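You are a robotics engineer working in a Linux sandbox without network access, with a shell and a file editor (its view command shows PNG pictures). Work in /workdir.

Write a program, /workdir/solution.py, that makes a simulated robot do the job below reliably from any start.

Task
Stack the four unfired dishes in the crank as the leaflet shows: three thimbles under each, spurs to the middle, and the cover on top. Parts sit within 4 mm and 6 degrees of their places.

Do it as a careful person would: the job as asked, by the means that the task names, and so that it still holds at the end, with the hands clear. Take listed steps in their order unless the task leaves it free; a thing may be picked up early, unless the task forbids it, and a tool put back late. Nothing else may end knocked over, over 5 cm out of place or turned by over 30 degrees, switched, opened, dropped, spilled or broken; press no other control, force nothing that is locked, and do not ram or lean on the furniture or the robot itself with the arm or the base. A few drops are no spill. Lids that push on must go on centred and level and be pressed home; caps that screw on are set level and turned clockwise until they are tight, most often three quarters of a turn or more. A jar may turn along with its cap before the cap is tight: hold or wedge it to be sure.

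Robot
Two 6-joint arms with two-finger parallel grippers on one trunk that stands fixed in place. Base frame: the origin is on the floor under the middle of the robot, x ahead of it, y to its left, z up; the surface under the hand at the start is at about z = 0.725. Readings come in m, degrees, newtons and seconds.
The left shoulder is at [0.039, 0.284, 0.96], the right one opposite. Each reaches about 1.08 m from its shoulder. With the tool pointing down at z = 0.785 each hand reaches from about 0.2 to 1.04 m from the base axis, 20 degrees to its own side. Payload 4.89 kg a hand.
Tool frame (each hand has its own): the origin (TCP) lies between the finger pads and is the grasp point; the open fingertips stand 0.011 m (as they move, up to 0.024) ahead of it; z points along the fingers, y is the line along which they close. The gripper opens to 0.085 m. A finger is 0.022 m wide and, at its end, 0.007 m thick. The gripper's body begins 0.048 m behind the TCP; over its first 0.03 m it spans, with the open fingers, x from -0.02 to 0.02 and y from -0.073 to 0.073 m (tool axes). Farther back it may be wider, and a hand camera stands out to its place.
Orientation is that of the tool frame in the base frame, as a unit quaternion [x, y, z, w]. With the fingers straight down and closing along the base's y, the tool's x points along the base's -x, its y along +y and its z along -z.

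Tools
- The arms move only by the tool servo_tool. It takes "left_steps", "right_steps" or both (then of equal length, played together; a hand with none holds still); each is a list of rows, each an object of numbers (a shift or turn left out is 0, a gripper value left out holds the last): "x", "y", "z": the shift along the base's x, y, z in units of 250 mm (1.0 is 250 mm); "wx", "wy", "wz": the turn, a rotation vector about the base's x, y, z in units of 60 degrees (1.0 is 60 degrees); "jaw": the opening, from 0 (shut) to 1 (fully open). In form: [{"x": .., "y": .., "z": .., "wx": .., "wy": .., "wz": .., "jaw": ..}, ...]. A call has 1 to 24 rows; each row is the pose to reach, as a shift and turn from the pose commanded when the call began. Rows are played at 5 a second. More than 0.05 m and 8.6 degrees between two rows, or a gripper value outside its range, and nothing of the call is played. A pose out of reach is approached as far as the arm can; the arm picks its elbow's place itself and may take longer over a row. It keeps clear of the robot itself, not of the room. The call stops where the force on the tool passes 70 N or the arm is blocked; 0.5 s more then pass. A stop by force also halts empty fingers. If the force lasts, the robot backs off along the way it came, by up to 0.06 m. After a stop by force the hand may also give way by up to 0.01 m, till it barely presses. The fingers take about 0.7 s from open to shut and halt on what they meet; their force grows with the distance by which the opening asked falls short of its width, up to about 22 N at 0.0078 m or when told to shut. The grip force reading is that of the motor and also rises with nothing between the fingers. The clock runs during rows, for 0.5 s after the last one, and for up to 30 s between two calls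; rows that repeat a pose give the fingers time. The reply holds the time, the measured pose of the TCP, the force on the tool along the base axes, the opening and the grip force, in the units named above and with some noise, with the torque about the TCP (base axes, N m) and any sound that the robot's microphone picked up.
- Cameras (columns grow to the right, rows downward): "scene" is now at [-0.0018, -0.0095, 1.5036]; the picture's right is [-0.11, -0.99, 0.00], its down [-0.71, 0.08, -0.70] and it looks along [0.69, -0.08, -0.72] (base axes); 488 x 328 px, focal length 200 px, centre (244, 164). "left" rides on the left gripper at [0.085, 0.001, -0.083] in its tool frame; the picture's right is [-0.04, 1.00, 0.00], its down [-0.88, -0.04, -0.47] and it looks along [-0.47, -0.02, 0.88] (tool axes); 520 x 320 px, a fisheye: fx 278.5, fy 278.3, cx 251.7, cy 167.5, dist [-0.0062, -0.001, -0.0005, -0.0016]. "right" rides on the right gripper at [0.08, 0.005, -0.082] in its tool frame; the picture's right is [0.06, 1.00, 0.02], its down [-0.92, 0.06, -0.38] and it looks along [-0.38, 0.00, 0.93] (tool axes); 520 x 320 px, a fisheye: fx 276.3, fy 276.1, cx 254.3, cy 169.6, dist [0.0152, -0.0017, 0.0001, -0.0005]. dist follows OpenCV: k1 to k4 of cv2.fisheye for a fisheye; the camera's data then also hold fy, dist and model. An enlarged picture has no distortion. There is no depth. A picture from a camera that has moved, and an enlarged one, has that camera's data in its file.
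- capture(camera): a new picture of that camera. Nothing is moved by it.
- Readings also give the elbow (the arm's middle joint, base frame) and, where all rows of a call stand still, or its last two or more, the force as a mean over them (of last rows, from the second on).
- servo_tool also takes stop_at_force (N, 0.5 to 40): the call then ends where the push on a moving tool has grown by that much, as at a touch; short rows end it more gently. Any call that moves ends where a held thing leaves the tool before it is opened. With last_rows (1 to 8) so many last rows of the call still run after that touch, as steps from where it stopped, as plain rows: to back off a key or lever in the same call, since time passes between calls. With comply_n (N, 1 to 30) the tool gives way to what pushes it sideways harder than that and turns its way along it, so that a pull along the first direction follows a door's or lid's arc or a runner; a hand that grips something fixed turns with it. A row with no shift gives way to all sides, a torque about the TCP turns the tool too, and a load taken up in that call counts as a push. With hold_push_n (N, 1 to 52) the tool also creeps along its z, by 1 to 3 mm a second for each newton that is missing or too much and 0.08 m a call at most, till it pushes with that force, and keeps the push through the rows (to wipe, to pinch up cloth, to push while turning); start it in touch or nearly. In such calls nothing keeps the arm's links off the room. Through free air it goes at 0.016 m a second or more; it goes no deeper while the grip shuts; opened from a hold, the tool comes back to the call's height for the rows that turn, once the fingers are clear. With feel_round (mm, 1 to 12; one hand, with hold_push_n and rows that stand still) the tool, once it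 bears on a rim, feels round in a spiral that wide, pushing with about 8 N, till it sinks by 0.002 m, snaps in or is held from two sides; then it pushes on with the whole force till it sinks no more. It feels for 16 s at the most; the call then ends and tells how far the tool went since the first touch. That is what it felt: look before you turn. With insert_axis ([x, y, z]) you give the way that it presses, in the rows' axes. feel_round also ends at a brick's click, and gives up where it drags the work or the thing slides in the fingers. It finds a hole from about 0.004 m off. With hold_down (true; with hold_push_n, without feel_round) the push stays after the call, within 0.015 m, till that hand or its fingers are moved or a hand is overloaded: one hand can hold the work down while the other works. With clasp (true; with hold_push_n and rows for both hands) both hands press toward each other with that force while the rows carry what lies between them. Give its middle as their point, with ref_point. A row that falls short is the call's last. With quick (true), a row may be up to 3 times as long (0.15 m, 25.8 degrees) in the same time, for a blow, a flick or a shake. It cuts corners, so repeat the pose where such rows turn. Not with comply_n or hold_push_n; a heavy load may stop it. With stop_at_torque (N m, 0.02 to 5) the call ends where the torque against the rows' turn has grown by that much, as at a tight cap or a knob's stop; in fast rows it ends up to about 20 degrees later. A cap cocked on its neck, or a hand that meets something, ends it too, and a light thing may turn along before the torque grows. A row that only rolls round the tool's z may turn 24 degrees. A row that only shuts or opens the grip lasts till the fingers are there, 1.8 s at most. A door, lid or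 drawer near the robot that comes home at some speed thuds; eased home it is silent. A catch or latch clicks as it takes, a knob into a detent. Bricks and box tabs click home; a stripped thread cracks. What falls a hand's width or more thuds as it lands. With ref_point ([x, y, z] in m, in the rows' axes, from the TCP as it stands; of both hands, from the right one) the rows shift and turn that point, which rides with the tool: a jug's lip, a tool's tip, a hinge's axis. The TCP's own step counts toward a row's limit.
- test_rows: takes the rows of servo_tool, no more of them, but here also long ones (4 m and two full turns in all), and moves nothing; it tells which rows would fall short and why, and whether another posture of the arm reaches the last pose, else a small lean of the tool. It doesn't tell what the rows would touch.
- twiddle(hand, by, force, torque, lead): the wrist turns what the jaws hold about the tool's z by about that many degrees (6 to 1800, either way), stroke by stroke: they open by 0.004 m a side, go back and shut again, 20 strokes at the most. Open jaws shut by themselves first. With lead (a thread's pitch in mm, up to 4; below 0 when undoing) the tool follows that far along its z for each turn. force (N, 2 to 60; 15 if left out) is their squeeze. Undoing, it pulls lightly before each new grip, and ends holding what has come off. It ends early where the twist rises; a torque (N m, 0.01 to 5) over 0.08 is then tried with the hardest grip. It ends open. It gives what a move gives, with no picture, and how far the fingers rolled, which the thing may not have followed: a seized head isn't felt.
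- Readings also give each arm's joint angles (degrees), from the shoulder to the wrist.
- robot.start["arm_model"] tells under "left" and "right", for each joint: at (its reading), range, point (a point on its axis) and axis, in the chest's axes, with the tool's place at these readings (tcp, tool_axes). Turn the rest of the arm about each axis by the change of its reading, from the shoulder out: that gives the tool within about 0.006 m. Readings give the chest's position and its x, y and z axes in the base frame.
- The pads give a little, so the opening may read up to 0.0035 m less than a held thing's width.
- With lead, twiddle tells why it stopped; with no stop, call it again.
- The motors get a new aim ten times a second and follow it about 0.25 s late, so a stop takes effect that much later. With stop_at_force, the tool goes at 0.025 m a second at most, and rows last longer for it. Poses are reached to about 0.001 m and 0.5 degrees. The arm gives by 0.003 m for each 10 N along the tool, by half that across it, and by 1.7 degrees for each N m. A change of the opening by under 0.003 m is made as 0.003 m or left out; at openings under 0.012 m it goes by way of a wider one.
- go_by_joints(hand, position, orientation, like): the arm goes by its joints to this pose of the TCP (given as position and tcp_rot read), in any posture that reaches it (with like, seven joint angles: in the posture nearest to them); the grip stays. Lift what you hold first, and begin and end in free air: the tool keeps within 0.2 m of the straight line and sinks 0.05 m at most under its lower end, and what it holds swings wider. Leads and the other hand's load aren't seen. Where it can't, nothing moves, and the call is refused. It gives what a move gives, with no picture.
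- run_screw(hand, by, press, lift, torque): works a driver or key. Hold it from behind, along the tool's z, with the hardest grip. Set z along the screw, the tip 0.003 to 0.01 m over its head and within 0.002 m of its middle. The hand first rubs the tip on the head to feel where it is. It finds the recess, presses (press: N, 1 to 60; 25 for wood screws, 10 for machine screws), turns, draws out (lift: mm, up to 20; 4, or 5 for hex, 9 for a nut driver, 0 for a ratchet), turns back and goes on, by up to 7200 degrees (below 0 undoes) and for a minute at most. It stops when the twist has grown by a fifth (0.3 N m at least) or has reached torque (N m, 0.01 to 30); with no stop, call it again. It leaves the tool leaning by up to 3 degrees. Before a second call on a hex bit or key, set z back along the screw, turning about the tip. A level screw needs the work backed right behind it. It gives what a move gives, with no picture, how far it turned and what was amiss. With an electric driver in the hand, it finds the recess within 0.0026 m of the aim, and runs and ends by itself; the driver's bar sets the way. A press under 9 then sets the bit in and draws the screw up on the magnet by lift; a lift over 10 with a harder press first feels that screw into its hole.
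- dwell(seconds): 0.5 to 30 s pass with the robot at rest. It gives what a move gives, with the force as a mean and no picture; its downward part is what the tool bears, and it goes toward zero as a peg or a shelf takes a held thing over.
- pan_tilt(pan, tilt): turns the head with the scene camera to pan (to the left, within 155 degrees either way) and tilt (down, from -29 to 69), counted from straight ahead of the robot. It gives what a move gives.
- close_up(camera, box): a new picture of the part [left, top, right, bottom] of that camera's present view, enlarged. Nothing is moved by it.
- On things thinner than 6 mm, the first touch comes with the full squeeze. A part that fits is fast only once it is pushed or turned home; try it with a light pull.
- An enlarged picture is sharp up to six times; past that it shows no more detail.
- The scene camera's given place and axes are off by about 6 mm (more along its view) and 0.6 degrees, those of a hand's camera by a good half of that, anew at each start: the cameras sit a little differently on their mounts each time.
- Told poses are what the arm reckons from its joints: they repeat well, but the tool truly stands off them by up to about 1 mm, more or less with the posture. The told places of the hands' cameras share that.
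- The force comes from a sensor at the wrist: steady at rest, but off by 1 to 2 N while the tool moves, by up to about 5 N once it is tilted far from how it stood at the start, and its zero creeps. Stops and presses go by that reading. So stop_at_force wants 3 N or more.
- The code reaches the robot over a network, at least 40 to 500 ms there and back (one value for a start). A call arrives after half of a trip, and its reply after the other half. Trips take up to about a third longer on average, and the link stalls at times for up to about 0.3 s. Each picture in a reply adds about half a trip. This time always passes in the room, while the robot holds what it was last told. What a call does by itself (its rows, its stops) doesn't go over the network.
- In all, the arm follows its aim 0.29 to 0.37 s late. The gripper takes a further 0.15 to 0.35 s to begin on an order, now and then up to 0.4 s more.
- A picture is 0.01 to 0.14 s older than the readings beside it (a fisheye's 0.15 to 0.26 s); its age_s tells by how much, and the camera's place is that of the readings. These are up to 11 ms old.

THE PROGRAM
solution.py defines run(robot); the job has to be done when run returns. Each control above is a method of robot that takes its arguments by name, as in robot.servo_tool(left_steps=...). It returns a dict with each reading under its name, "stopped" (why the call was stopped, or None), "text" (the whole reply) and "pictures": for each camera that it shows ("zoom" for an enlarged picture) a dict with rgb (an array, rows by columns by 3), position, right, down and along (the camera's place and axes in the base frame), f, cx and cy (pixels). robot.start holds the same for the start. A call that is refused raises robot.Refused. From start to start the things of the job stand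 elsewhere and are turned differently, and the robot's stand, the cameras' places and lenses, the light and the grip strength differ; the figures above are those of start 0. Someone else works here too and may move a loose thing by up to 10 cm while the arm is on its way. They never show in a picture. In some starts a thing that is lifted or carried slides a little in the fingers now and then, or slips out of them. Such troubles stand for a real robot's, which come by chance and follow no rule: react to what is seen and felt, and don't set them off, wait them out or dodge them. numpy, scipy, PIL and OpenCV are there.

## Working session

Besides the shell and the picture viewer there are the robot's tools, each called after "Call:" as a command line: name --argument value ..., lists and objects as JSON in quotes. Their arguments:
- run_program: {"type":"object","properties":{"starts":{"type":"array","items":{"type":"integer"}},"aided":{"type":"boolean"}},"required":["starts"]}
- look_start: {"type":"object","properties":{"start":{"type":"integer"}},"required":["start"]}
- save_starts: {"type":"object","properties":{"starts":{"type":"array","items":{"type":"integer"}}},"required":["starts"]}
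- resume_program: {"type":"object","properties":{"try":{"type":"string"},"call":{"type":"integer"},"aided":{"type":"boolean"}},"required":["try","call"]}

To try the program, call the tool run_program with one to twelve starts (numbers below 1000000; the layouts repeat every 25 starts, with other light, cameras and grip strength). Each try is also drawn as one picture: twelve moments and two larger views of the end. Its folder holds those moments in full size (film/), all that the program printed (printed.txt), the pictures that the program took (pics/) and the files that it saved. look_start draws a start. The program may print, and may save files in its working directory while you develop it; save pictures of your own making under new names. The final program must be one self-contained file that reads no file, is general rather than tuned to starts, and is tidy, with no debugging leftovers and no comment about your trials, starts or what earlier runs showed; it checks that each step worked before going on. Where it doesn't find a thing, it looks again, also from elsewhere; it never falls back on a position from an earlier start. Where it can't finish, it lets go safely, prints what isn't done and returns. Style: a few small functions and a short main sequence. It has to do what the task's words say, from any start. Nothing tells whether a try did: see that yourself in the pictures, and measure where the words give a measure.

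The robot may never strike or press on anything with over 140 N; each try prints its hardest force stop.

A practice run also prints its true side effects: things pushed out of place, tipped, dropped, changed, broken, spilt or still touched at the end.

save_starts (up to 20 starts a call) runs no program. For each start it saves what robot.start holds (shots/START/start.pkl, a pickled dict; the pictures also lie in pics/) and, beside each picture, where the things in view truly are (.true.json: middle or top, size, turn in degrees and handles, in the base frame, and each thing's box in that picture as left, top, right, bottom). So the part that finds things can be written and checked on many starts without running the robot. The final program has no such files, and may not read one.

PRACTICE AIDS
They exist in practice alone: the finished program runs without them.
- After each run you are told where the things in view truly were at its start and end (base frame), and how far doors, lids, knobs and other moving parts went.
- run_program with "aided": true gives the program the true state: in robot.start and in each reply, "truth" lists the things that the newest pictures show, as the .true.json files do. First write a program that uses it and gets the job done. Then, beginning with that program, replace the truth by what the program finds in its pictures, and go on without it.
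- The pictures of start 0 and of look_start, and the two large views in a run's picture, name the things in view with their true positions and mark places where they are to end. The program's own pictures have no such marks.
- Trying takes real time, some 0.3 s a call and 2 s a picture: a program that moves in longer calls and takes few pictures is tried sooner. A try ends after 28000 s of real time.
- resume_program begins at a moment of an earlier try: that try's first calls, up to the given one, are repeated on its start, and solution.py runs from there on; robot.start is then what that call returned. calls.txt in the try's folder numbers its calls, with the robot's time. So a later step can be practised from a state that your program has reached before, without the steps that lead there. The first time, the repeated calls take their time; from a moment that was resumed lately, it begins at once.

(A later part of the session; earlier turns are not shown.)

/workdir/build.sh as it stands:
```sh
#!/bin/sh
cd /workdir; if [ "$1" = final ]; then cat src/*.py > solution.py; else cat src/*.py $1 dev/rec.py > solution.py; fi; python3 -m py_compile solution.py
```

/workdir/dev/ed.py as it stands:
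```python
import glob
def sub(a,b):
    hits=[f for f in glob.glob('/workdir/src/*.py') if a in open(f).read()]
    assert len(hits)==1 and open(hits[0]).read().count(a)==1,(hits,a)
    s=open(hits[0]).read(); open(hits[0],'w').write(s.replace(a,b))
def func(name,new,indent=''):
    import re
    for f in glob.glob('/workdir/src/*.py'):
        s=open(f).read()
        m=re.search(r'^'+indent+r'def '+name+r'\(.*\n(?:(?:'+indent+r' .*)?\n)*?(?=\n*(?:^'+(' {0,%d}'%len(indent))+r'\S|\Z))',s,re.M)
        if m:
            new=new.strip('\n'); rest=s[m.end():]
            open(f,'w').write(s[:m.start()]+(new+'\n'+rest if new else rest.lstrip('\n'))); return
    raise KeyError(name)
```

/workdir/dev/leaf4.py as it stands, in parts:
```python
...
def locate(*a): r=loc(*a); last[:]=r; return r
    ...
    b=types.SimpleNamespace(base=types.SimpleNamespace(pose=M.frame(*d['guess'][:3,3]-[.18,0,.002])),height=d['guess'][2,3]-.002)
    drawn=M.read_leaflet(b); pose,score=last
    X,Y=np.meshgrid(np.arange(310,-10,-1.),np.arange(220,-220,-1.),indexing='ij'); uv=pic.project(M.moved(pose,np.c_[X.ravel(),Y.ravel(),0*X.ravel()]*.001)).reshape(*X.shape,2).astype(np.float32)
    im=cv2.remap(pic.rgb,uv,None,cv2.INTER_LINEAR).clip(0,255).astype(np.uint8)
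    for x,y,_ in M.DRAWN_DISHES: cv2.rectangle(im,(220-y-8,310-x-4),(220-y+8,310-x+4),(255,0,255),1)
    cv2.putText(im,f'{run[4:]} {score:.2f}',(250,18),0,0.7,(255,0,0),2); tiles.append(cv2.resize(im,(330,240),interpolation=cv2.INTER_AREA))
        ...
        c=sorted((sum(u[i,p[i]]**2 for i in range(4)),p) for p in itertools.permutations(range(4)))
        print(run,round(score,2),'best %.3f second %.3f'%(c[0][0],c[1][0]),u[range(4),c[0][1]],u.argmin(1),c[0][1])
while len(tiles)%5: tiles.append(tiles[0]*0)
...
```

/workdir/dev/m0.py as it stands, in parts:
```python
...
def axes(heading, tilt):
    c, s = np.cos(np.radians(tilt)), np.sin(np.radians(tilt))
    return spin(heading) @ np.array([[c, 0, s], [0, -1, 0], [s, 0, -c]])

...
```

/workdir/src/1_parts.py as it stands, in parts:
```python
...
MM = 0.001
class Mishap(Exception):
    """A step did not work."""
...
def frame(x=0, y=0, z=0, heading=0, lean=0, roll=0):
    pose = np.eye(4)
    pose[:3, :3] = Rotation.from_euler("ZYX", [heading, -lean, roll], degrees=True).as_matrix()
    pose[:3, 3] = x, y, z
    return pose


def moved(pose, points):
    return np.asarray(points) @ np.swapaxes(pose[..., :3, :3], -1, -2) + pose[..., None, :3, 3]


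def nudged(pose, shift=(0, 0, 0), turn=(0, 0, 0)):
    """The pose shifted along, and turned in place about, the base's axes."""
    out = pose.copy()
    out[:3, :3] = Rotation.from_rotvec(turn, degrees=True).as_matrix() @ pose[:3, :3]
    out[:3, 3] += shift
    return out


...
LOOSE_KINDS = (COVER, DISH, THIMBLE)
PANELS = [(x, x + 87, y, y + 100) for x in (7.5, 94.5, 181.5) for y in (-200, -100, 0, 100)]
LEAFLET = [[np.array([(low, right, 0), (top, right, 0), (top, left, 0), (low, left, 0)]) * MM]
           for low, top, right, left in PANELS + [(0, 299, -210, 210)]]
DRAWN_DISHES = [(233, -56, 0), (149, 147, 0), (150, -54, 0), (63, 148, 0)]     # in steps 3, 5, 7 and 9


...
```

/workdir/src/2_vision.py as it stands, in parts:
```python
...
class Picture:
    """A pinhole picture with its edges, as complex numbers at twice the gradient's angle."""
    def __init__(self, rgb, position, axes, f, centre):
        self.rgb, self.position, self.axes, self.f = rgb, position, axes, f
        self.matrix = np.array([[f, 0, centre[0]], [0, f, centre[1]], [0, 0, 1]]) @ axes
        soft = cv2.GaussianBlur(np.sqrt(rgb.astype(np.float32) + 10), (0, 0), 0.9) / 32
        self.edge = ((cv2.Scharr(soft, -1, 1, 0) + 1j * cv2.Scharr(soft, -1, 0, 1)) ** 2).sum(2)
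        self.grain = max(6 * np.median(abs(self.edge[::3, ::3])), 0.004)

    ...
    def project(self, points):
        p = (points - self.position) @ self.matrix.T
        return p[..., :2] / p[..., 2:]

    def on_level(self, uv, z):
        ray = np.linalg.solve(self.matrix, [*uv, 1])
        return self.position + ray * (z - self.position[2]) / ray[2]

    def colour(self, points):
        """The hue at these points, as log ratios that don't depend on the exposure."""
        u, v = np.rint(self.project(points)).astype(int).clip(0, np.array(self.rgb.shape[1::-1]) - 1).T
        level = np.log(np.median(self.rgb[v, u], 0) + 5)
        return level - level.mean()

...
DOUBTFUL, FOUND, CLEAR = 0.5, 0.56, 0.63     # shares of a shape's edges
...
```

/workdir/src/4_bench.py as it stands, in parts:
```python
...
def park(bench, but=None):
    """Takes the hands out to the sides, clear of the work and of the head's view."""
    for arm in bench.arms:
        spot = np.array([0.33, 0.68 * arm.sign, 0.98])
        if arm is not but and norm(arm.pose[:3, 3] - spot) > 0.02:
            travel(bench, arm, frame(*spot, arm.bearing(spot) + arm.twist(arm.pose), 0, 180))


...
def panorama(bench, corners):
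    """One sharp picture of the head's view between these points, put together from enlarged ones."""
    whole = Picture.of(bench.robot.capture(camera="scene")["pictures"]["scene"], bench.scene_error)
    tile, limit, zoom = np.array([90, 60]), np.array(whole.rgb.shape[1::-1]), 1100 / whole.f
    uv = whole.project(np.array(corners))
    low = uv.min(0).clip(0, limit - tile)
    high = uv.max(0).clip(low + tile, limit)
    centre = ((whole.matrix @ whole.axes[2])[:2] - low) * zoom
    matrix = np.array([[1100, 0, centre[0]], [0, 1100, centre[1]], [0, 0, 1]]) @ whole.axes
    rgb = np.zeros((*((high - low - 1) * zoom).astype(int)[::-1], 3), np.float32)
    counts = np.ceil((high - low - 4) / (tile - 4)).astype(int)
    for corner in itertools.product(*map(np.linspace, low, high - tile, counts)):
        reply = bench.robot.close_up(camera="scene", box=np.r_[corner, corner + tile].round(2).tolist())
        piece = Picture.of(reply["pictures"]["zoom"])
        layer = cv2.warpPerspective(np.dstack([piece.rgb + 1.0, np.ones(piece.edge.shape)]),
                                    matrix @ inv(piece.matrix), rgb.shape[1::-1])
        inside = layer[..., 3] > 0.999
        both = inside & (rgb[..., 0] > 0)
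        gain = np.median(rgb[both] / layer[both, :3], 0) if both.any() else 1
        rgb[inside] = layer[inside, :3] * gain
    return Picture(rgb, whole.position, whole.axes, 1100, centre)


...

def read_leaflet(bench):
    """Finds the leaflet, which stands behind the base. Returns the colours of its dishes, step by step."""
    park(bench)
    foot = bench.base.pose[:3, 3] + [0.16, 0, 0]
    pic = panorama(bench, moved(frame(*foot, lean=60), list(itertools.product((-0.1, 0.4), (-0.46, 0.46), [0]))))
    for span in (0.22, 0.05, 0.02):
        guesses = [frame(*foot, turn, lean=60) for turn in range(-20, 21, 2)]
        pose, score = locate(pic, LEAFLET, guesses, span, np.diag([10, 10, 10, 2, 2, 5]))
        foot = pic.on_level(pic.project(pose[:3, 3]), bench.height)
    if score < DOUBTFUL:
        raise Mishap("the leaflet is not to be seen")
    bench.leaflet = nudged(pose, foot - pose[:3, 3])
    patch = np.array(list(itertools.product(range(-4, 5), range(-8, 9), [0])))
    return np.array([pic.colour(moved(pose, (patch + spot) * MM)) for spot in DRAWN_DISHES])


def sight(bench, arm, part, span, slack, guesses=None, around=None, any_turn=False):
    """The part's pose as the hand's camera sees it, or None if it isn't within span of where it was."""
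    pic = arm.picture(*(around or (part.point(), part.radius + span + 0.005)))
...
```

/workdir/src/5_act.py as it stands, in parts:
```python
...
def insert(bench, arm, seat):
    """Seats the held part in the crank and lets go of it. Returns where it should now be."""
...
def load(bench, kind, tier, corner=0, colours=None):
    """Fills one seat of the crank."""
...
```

View /workdir/v/d.png

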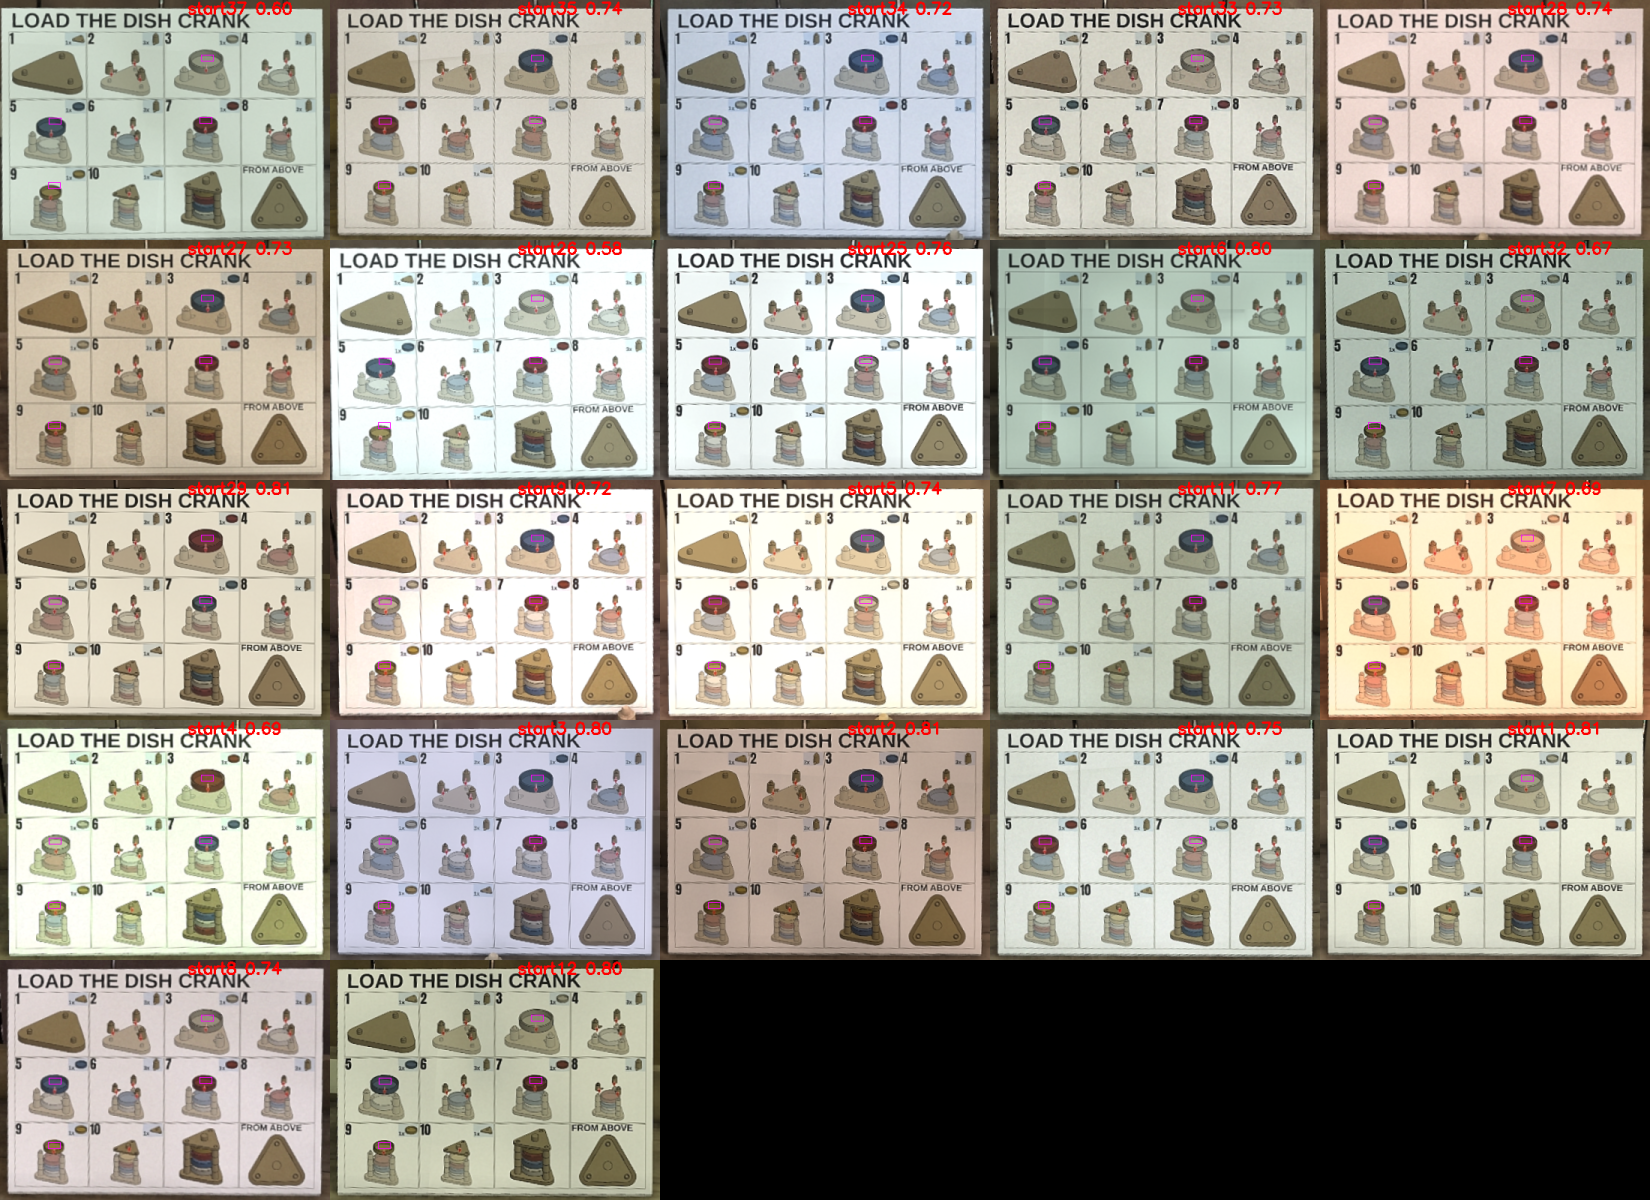

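```bash
cd /workdir && python3 - <<'E'
import sys; sys.path.insert(0,'dev')
from ed import *
sub('''PANELS = [(x, x + 87, y, y + 100) for x in (7.5, 94.5, 181.5) for y in (-200, -100, 0, 100)]
LEAFLET = [[np.array([(low, right, 0), (top, right, 0), (top, left, 0), (low, left, 0)]) * MM]
           for low, top, right, left in PANELS + [(0, 299, -210, 210)]]
DRAWN_DISHES = [(233, -56, 0), (149, 147, 0), (150, -54, 0), (63, 148, 0)]     # in steps 3, 5, 7 and 9
''','''LEAFLET = [[np.array([(0, 210, 0), (299, 210, 0), (299, -210, 0), (0, -210, 0)]) * MM]]
DRAWN_DISHES = [(234, -56, 0), (150, 146, 0), (151, -54, 0), (65, 147, 0)]     # in steps 3, 5, 7 and 9
''')
sub('''    def colour(self, points):
        """The hue at these points, as log ratios that don't depend on the exposure."""''','''    def colour(self, points, share=1):
        """The hue at the darkest share of these points, as log ratios that don't depend on the exposure."""''')
sub('''np.log(np.median(self.rgb[v, u], 0) + 5)''','''np.log(np.median(sorted(self.rgb[v, u].tolist(), key=sum)[:int(share * len(u))], 0) + 5)''')
sub('''        self.rgb, self.position, self.axes, self.f = rgb, position, axes, f
''','''        self.rgb, self.position, self.axes, self.f, self.centre = rgb, position, axes, f, centre
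''')
sub('''    centre = ((whole.matrix @ whole.axes[2])[:2] - low) * zoom
''','''    centre = (whole.centre - low) * zoom
''')
func('read_leaflet','''
def read_leaflet(bench):
    """Finds the leaflet, which stands behind the base. Returns the colours of its dishes, step by step."""
    park(bench)
    foot = bench.base.pose[:3, 3] + [0.16, 0, 0]
    pic = panorama(bench, moved(frame(*foot, lean=60), list(itertools.product((-0.1, 0.4), (-0.46, 0.46), [0]))))
    blank = cv2.morphologyEx(pic.rgb, cv2.MORPH_CLOSE, np.ones((5, 5)))     # without the printed lines
    blank = Picture(blank, pic.position, pic.axes, pic.f, pic.centre)
    for span in (0.22, 0.05, 0.02):
        guesses = [frame(*foot, turn, lean=60) for turn in range(-20, 21, 2)]
        pose, score = locate(blank, LEAFLET, guesses, span, np.diag([10, 10, 10, 2, 2, 5]))
        foot = pic.on_level(pic.project(pose[:3, 3]), bench.height)
    if score < CLEAR:
        raise Mishap("the leaflet is not to be seen")
    bench.leaflet = nudged(pose, foot - pose[:3, 3])
    window = np.array(list(itertools.product(range(-13, 14), range(-18, 19), [0])))
    return np.array([pic.colour(moved(pose, (window + spot) * MM), 0.3) for spot in DRAWN_DISHES])
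''')
E
./build.sh; sed -i 's/(220-y-8,310-x-4),(220-y+8,310-x+4)/(220-y-18,310-x-13),(220-y+18,310-x+13)/' dev/leaf4.py; python3 dev/leaf4.py
```

```text
026_start37 0.64 best 0.170 second 0.333 [0.12 0.25 0.24 0.18] [0 0 3 1] (0, 2, 3, 1)
026_start35 0.98 best 0.048 second 0.220 [0.1  0.16 0.08 0.07] [2 3 0 1] (2, 3, 0, 1)
026_start34 0.69 best 0.120 second 0.318 [0.21 0.09 0.22 0.13] [1 2 3 0] (1, 2, 3, 0)
026_start33 0.93 best 0.150 second 0.307 [0.09 0.24 0.26 0.13] [0 0 3 1] (0, 2, 3, 1)
026_start28 0.93 best 0.071 second 0.163 [0.14 0.09 0.2  0.05] [2 0 3 1] (2, 0, 3, 1)
026_start27 0.95 best 0.105 second 0.258 [0.15 0.13 0.24 0.08] [1 0 3 2] (1, 0, 3, 2)Traceback (most recent call last):
  File "/workdir/dev/leaf4.py", line 14, in <module>
    drawn=M.read_leaflet(b); pose,score=last
  File "solution.py", line 723, in read_leaflet
    raise Mishap("the leaflet is not to be seen")
sol.Mishap: the leaflet is not to be seen
```

View /workdir/v/d.png

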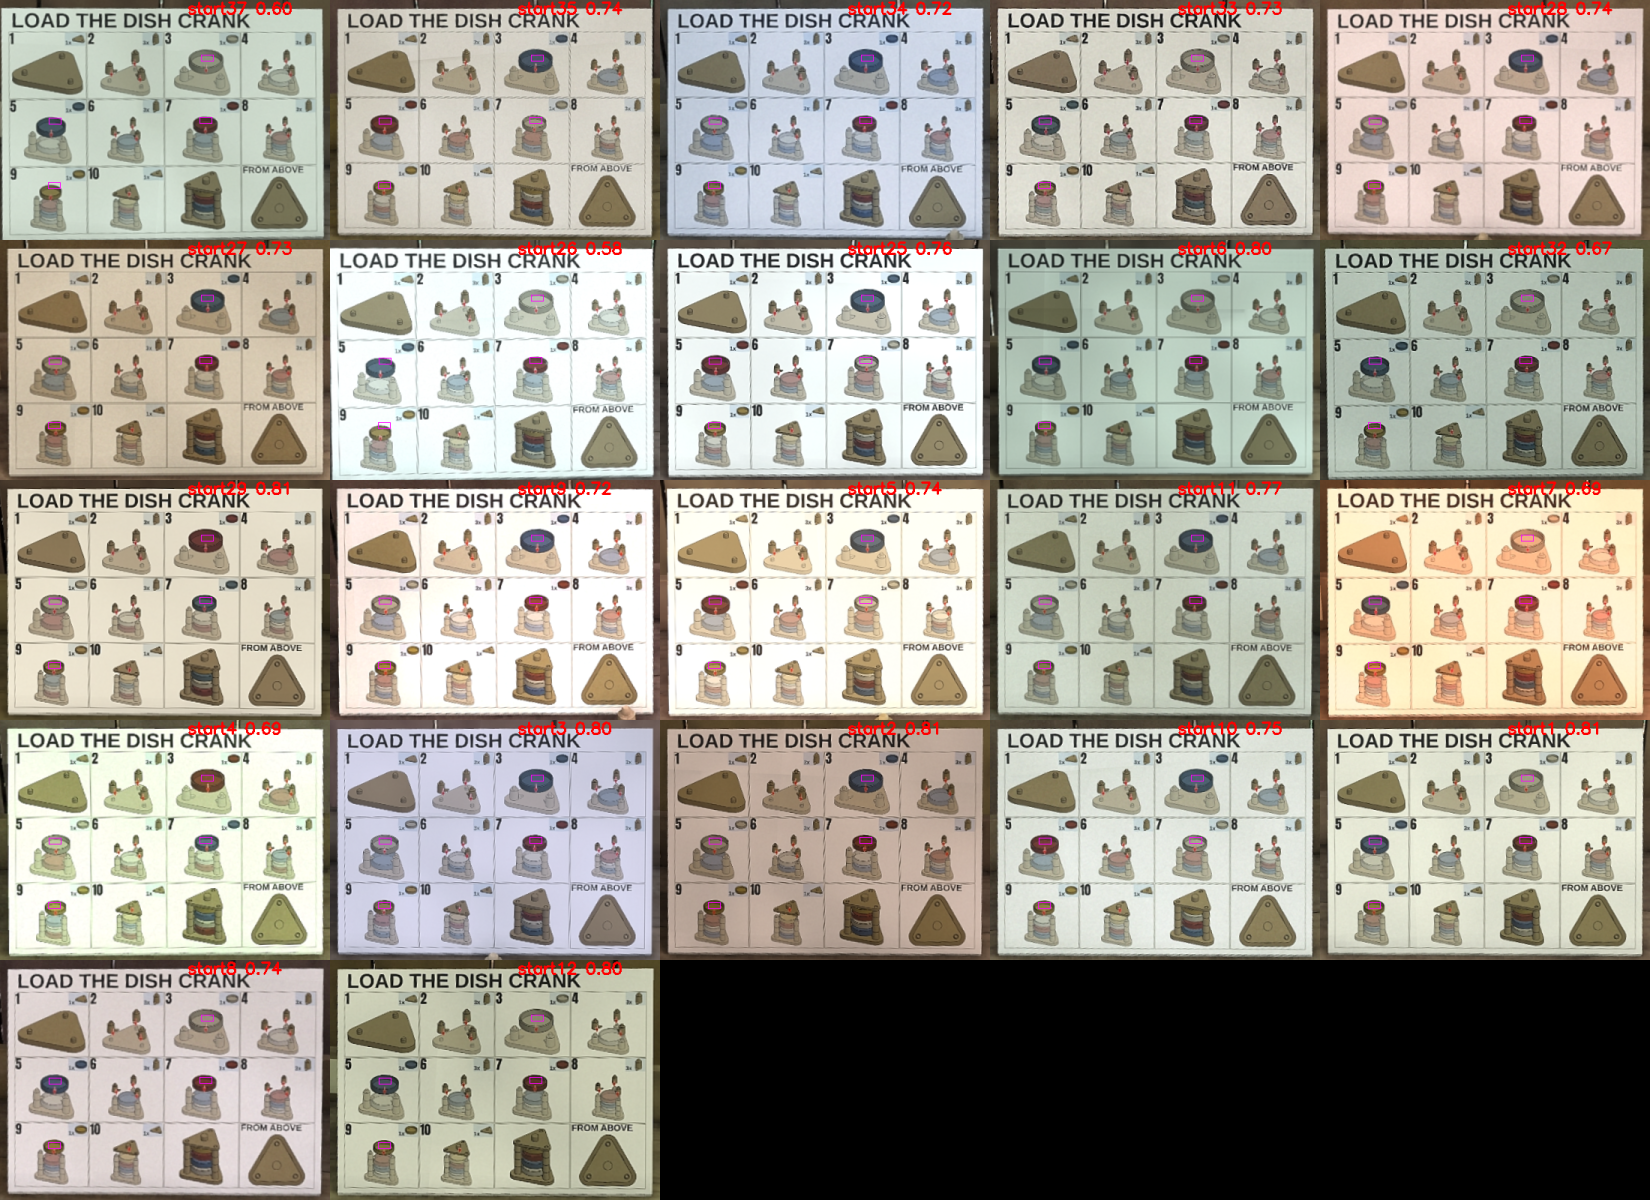

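```bash
cd /workdir && python3 - <<'E'
import sys; sys.path.insert(0,'dev')
from ed import *
func('read_leaflet','''
def read_leaflet(bench):
    """Finds the leaflet, which stands behind the base. Returns the colours of its dishes, step by step."""
    park(bench)
    pose = frame(*bench.base.pose[:3, 3] + [0.16, 0, 0], lean=60)
    pic = panorama(bench, moved(pose, list(itertools.product((-0.1, 0.4), (-0.46, 0.46), [0]))))
    blank = cv2.morphologyEx(pic.rgb, cv2.MORPH_CLOSE, np.ones((5, 5)))     # without the printed lines
    blank = Picture(blank, pic.position, pic.axes, pic.f, pic.centre)
    for span in (0.22, 0.05, 0.02):
        feet = [pic.on_level(pic.project(pose[:3, 3]), bench.height + z * MM) for z in range(-24, 41, 8)]
        guesses = [frame(*foot, turn, lean=60) for foot in feet for turn in range(-20, 21, 2)]
        pose, score = locate(blank, LEAFLET, guesses, span, np.diag([10, 10, 10, 2, 2, 5]))
    if score < CLEAR:
        raise Mishap("the leaflet is not to be seen")
    bench.leaflet = nudged(pose, pic.on_level(pic.project(pose[:3, 3]), bench.height) - pose[:3, 3])
    window = np.array(list(itertools.product(range(-13, 14), range(-18, 19), [0])))
    return np.array([pic.colour(moved(pose, (window + spot) * MM), 0.4) for spot in DRAWN_DISHES])
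''')
E
./build.sh; sed -i "s/print(run,round(score,2),/print(run,round(score,2),round(1000*(pose[2,3]-b.height)),/" dev/leaf4.py; time python3 dev/leaf4.py
```

```text
026_start37 0.97 18 best 0.173 second 0.323 [0.13 0.25 0.25 0.18] [0 0 3 1] (0, 2, 3, 1)
026_start35 0.98 12 best 0.041 second 0.224 [0.09 0.14 0.08 0.07] [2 3 0 1] (2, 3, 0, 1)
026_start34 0.95 16 best 0.118 second 0.314 [0.2  0.1  0.23 0.13] [1 2 3 0] (1, 2, 3, 0)
026_start33 0.93 7 best 0.164 second 0.305 [0.1  0.25 0.26 0.16] [0 0 3 1] (0, 2, 3, 1)
026_start28 0.94 11 best 0.065 second 0.167 [0.13 0.09 0.2  0.05] [2 0 3 1] (2, 0, 3, 1)
026_start27 0.95 9 best 0.092 second 0.255 [0.14 0.12 0.23 0.07] [1 0 3 2] (1, 0, 3, 2)
026_start26 0.97 20 best 0.096 second 0.205 [0.1  0.17 0.22 0.09] [1 1 3 0] (1, 2, 3, 0)
026_start25 0.96 14 best 0.027 second 0.174 [0.07 0.12 0.07 0.05] [2 3 0 1] (2, 3, 0, 1)
025_start6 0.99 5 best 0.074 second 0.225 [0.07 0.16 0.18 0.1 ] [0 2 3 1] (0, 2, 3, 1)
025_start32 0.93 16 best 0.019 second 0.145 [0.07 0.04 0.11 0.05] [1 2 3 0] (1, 2, 3, 0)
025_start29 0.91 5 best 0.149 second 0.265 [0.24 0.13 0.23 0.14] [3 0 0 1] (3, 0, 2, 1)
023_start9 0.96 9 best 0.078 second 0.296 [0.18 0.06 0.2  0.07] [2 1 3 0] (2, 1, 3, 0)
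023_start5 0.93 15 best 0.179 second 0.322 [0.24 0.25 0.14 0.19] [0 3 0 1] (2, 3, 0, 1)
023_start11 0.94 7 best 0.146 second 0.258 [0.23 0.11 0.27 0.12] [0 0 1 1] (2, 0, 3, 1)
022_start7 0.95 15 best 0.037 second 0.184 [0.09 0.08 0.14 0.06] [0 2 3 1] (0, 2, 3, 1)
022_start4 0.9 4 best 0.040 second 0.154 [0.15 0.05 0.11 0.06] [3 0 2 1] (3, 0, 2, 1)
real	1m10.741s
user	1m12.959s
sys	0m0.321s
```

View /workdir/v/d.png

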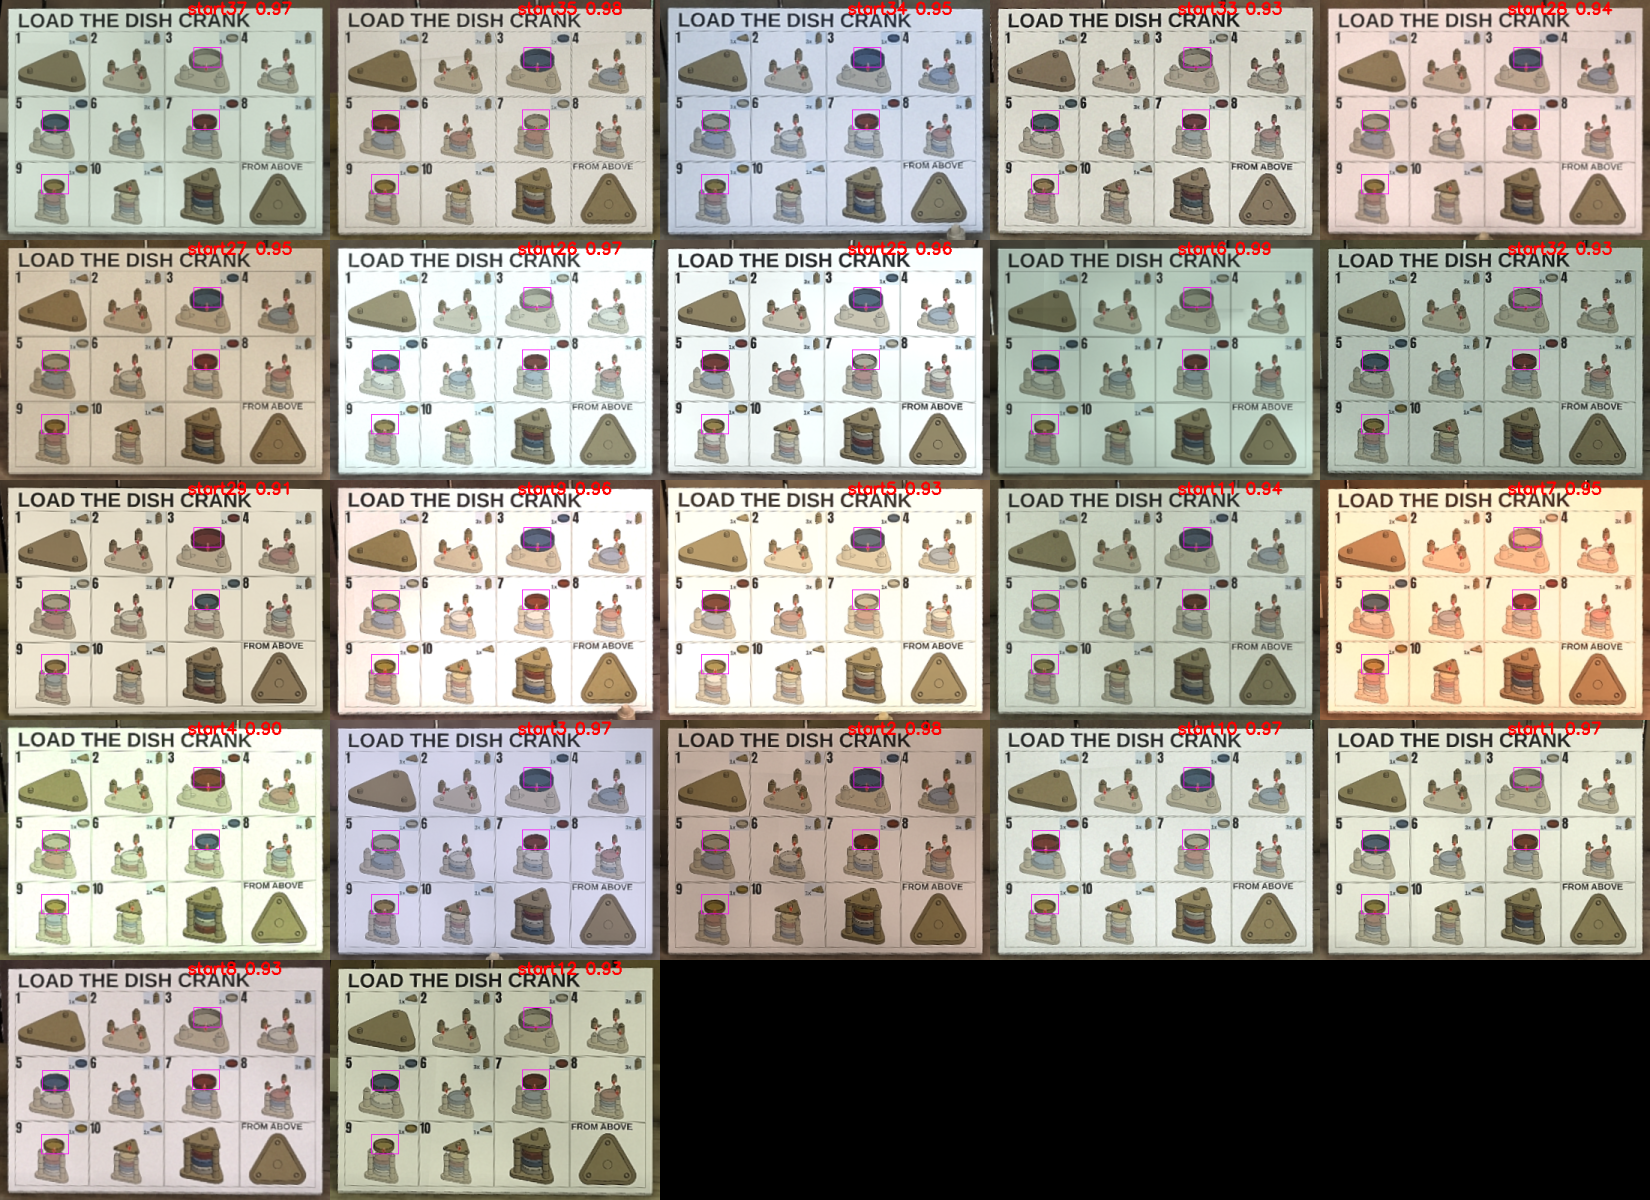

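```bash
cd /workdir && python3 - <<'E'
import json,glob,numpy as np
for s in range(13):
    f=glob.glob(f'shots/{s}/pics/*scene*.true.json')[0]; t=json.load(open(f))
    t=t if isinstance(t,list) else t.get('things',t)
    if s==0: print(t[0], [x['name'] for x in t])
    print(s,[(x['name'],np.round(x.get('middle',x.get('top')),2).tolist()) for x in t if not any(k in x['name'] for k in ('thimble','dish'))])
E
cat dev/sum.sh; cat dev/inject.py
```

```text
{'name': 'crank base', 'centre': [0.885, -0.045, 0.736], 'size': [0.157, 0.143, 0.022], 'yaw': -98.0, 'tilt': 0, 'foot_top_z': [0.725, 0.747], 'box': [218, 139, 246, 157]} ['crank base', 'kiln thimble', 'kiln thimble', 'kiln thimble', 'unfired dish', 'kiln thimble', 'kiln thimble', 'kiln thimble', 'unfired dish', 'kiln thimble', 'kiln thimble', 'kiln thimble', 'unfired dish', 'kiln thimble', 'kiln thimble', 'kiln thimble']
#!/bin/sh
# sum.sh RUN... : summarise
cd /workdir
for r in "$@"; do echo "--- $r"; python3 - $r <<'P'
import sys,re
o='';low={}
for l in open(f'runs/{sys.argv[1]}/trace.txt'):
    w=l.split()
    if l.startswith('=='): o+=f" |{w[1]} {w[2][2:]}{w[3][0]}{w[4][0]}{'' if w[8]=='True' else '*'} {float(w[10]):.0f}/{w[12]}"
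    elif l.startswith('  lower'): o+=' '+w[1]
    elif l.startswith(('!!','END','size','calib','Trace')): o+='\n'+l.strip()+'\n' if l[0] in '!ET' else l.strip()+' '
    elif ' survey ' in l: o+=f"{w[0]} survey n={len(w)-4} {' '.join(w[-3:])}\n"
    elif re.match(r'#\d+ \w+ \w+ [lr] s=',l):
        s=float(w[4][2:])
        if s<0.56 and (s>0 or w[1]!='take_aim'): o+=f' [{w[0]} {w[1]} {s}]'
print(o)
P
done

INJECT = lambda kind, stacked: 0.15 if kind == 'thimble' else 0.3
INJECT_MAX, INJECT_ROWS = 4, (2, 18)Traceback (most recent call last):
  File "<stdin>", line 6, in <module>
    return _wrapfunc(a, 'round', decimals=decimals, out=out)
    return _wrapit(obj, method, *args, **kwds)
    result = getattr(arr, method)(*args, **kwds)
TypeError: unsupported operand type(s) for *: 'NoneType' and 'float'
```

```bash
cd /workdir && python3 - <<'E'
import json,glob,numpy as np,cv2,pickle
from PIL import Image
tiles=[]
for s in range(12):
    st=pickle.load(open(f'shots/{s}/start.pkl','rb')); d=st['pictures']['scene']
    X,Y=np.meshgrid(np.arange(1.3,0.35,-.0035),np.arange(0.9,-0.9,-.0035),indexing='ij')
    P=np.dstack([X,Y,0*X+0.725])-d['position']; A=np.array([d['right'],d['down'],d['along']]); p=P@A.T
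    uv=(p[...,:2]/p[...,2:]*d['f']+[d['cx'],d['cy']]).astype(np.float32)
    im=cv2.remap(d['rgb'],uv,None,cv2.INTER_CUBIC)
    for x in (0.6,0.8,1.0,1.2):
        for y in (-0.6,-0.3,0,.3,.6): cv2.circle(im,(int((0.9-y)/.0035),int((1.3-x)/.0035)),1,(255,0,255),-1)
    tiles.append(im)
Image.fromarray(np.vstack([np.hstack(tiles[i:i+3]) for i in range(0,12,3)])).save('v/d.png')
E
```

```text
(no output)
```

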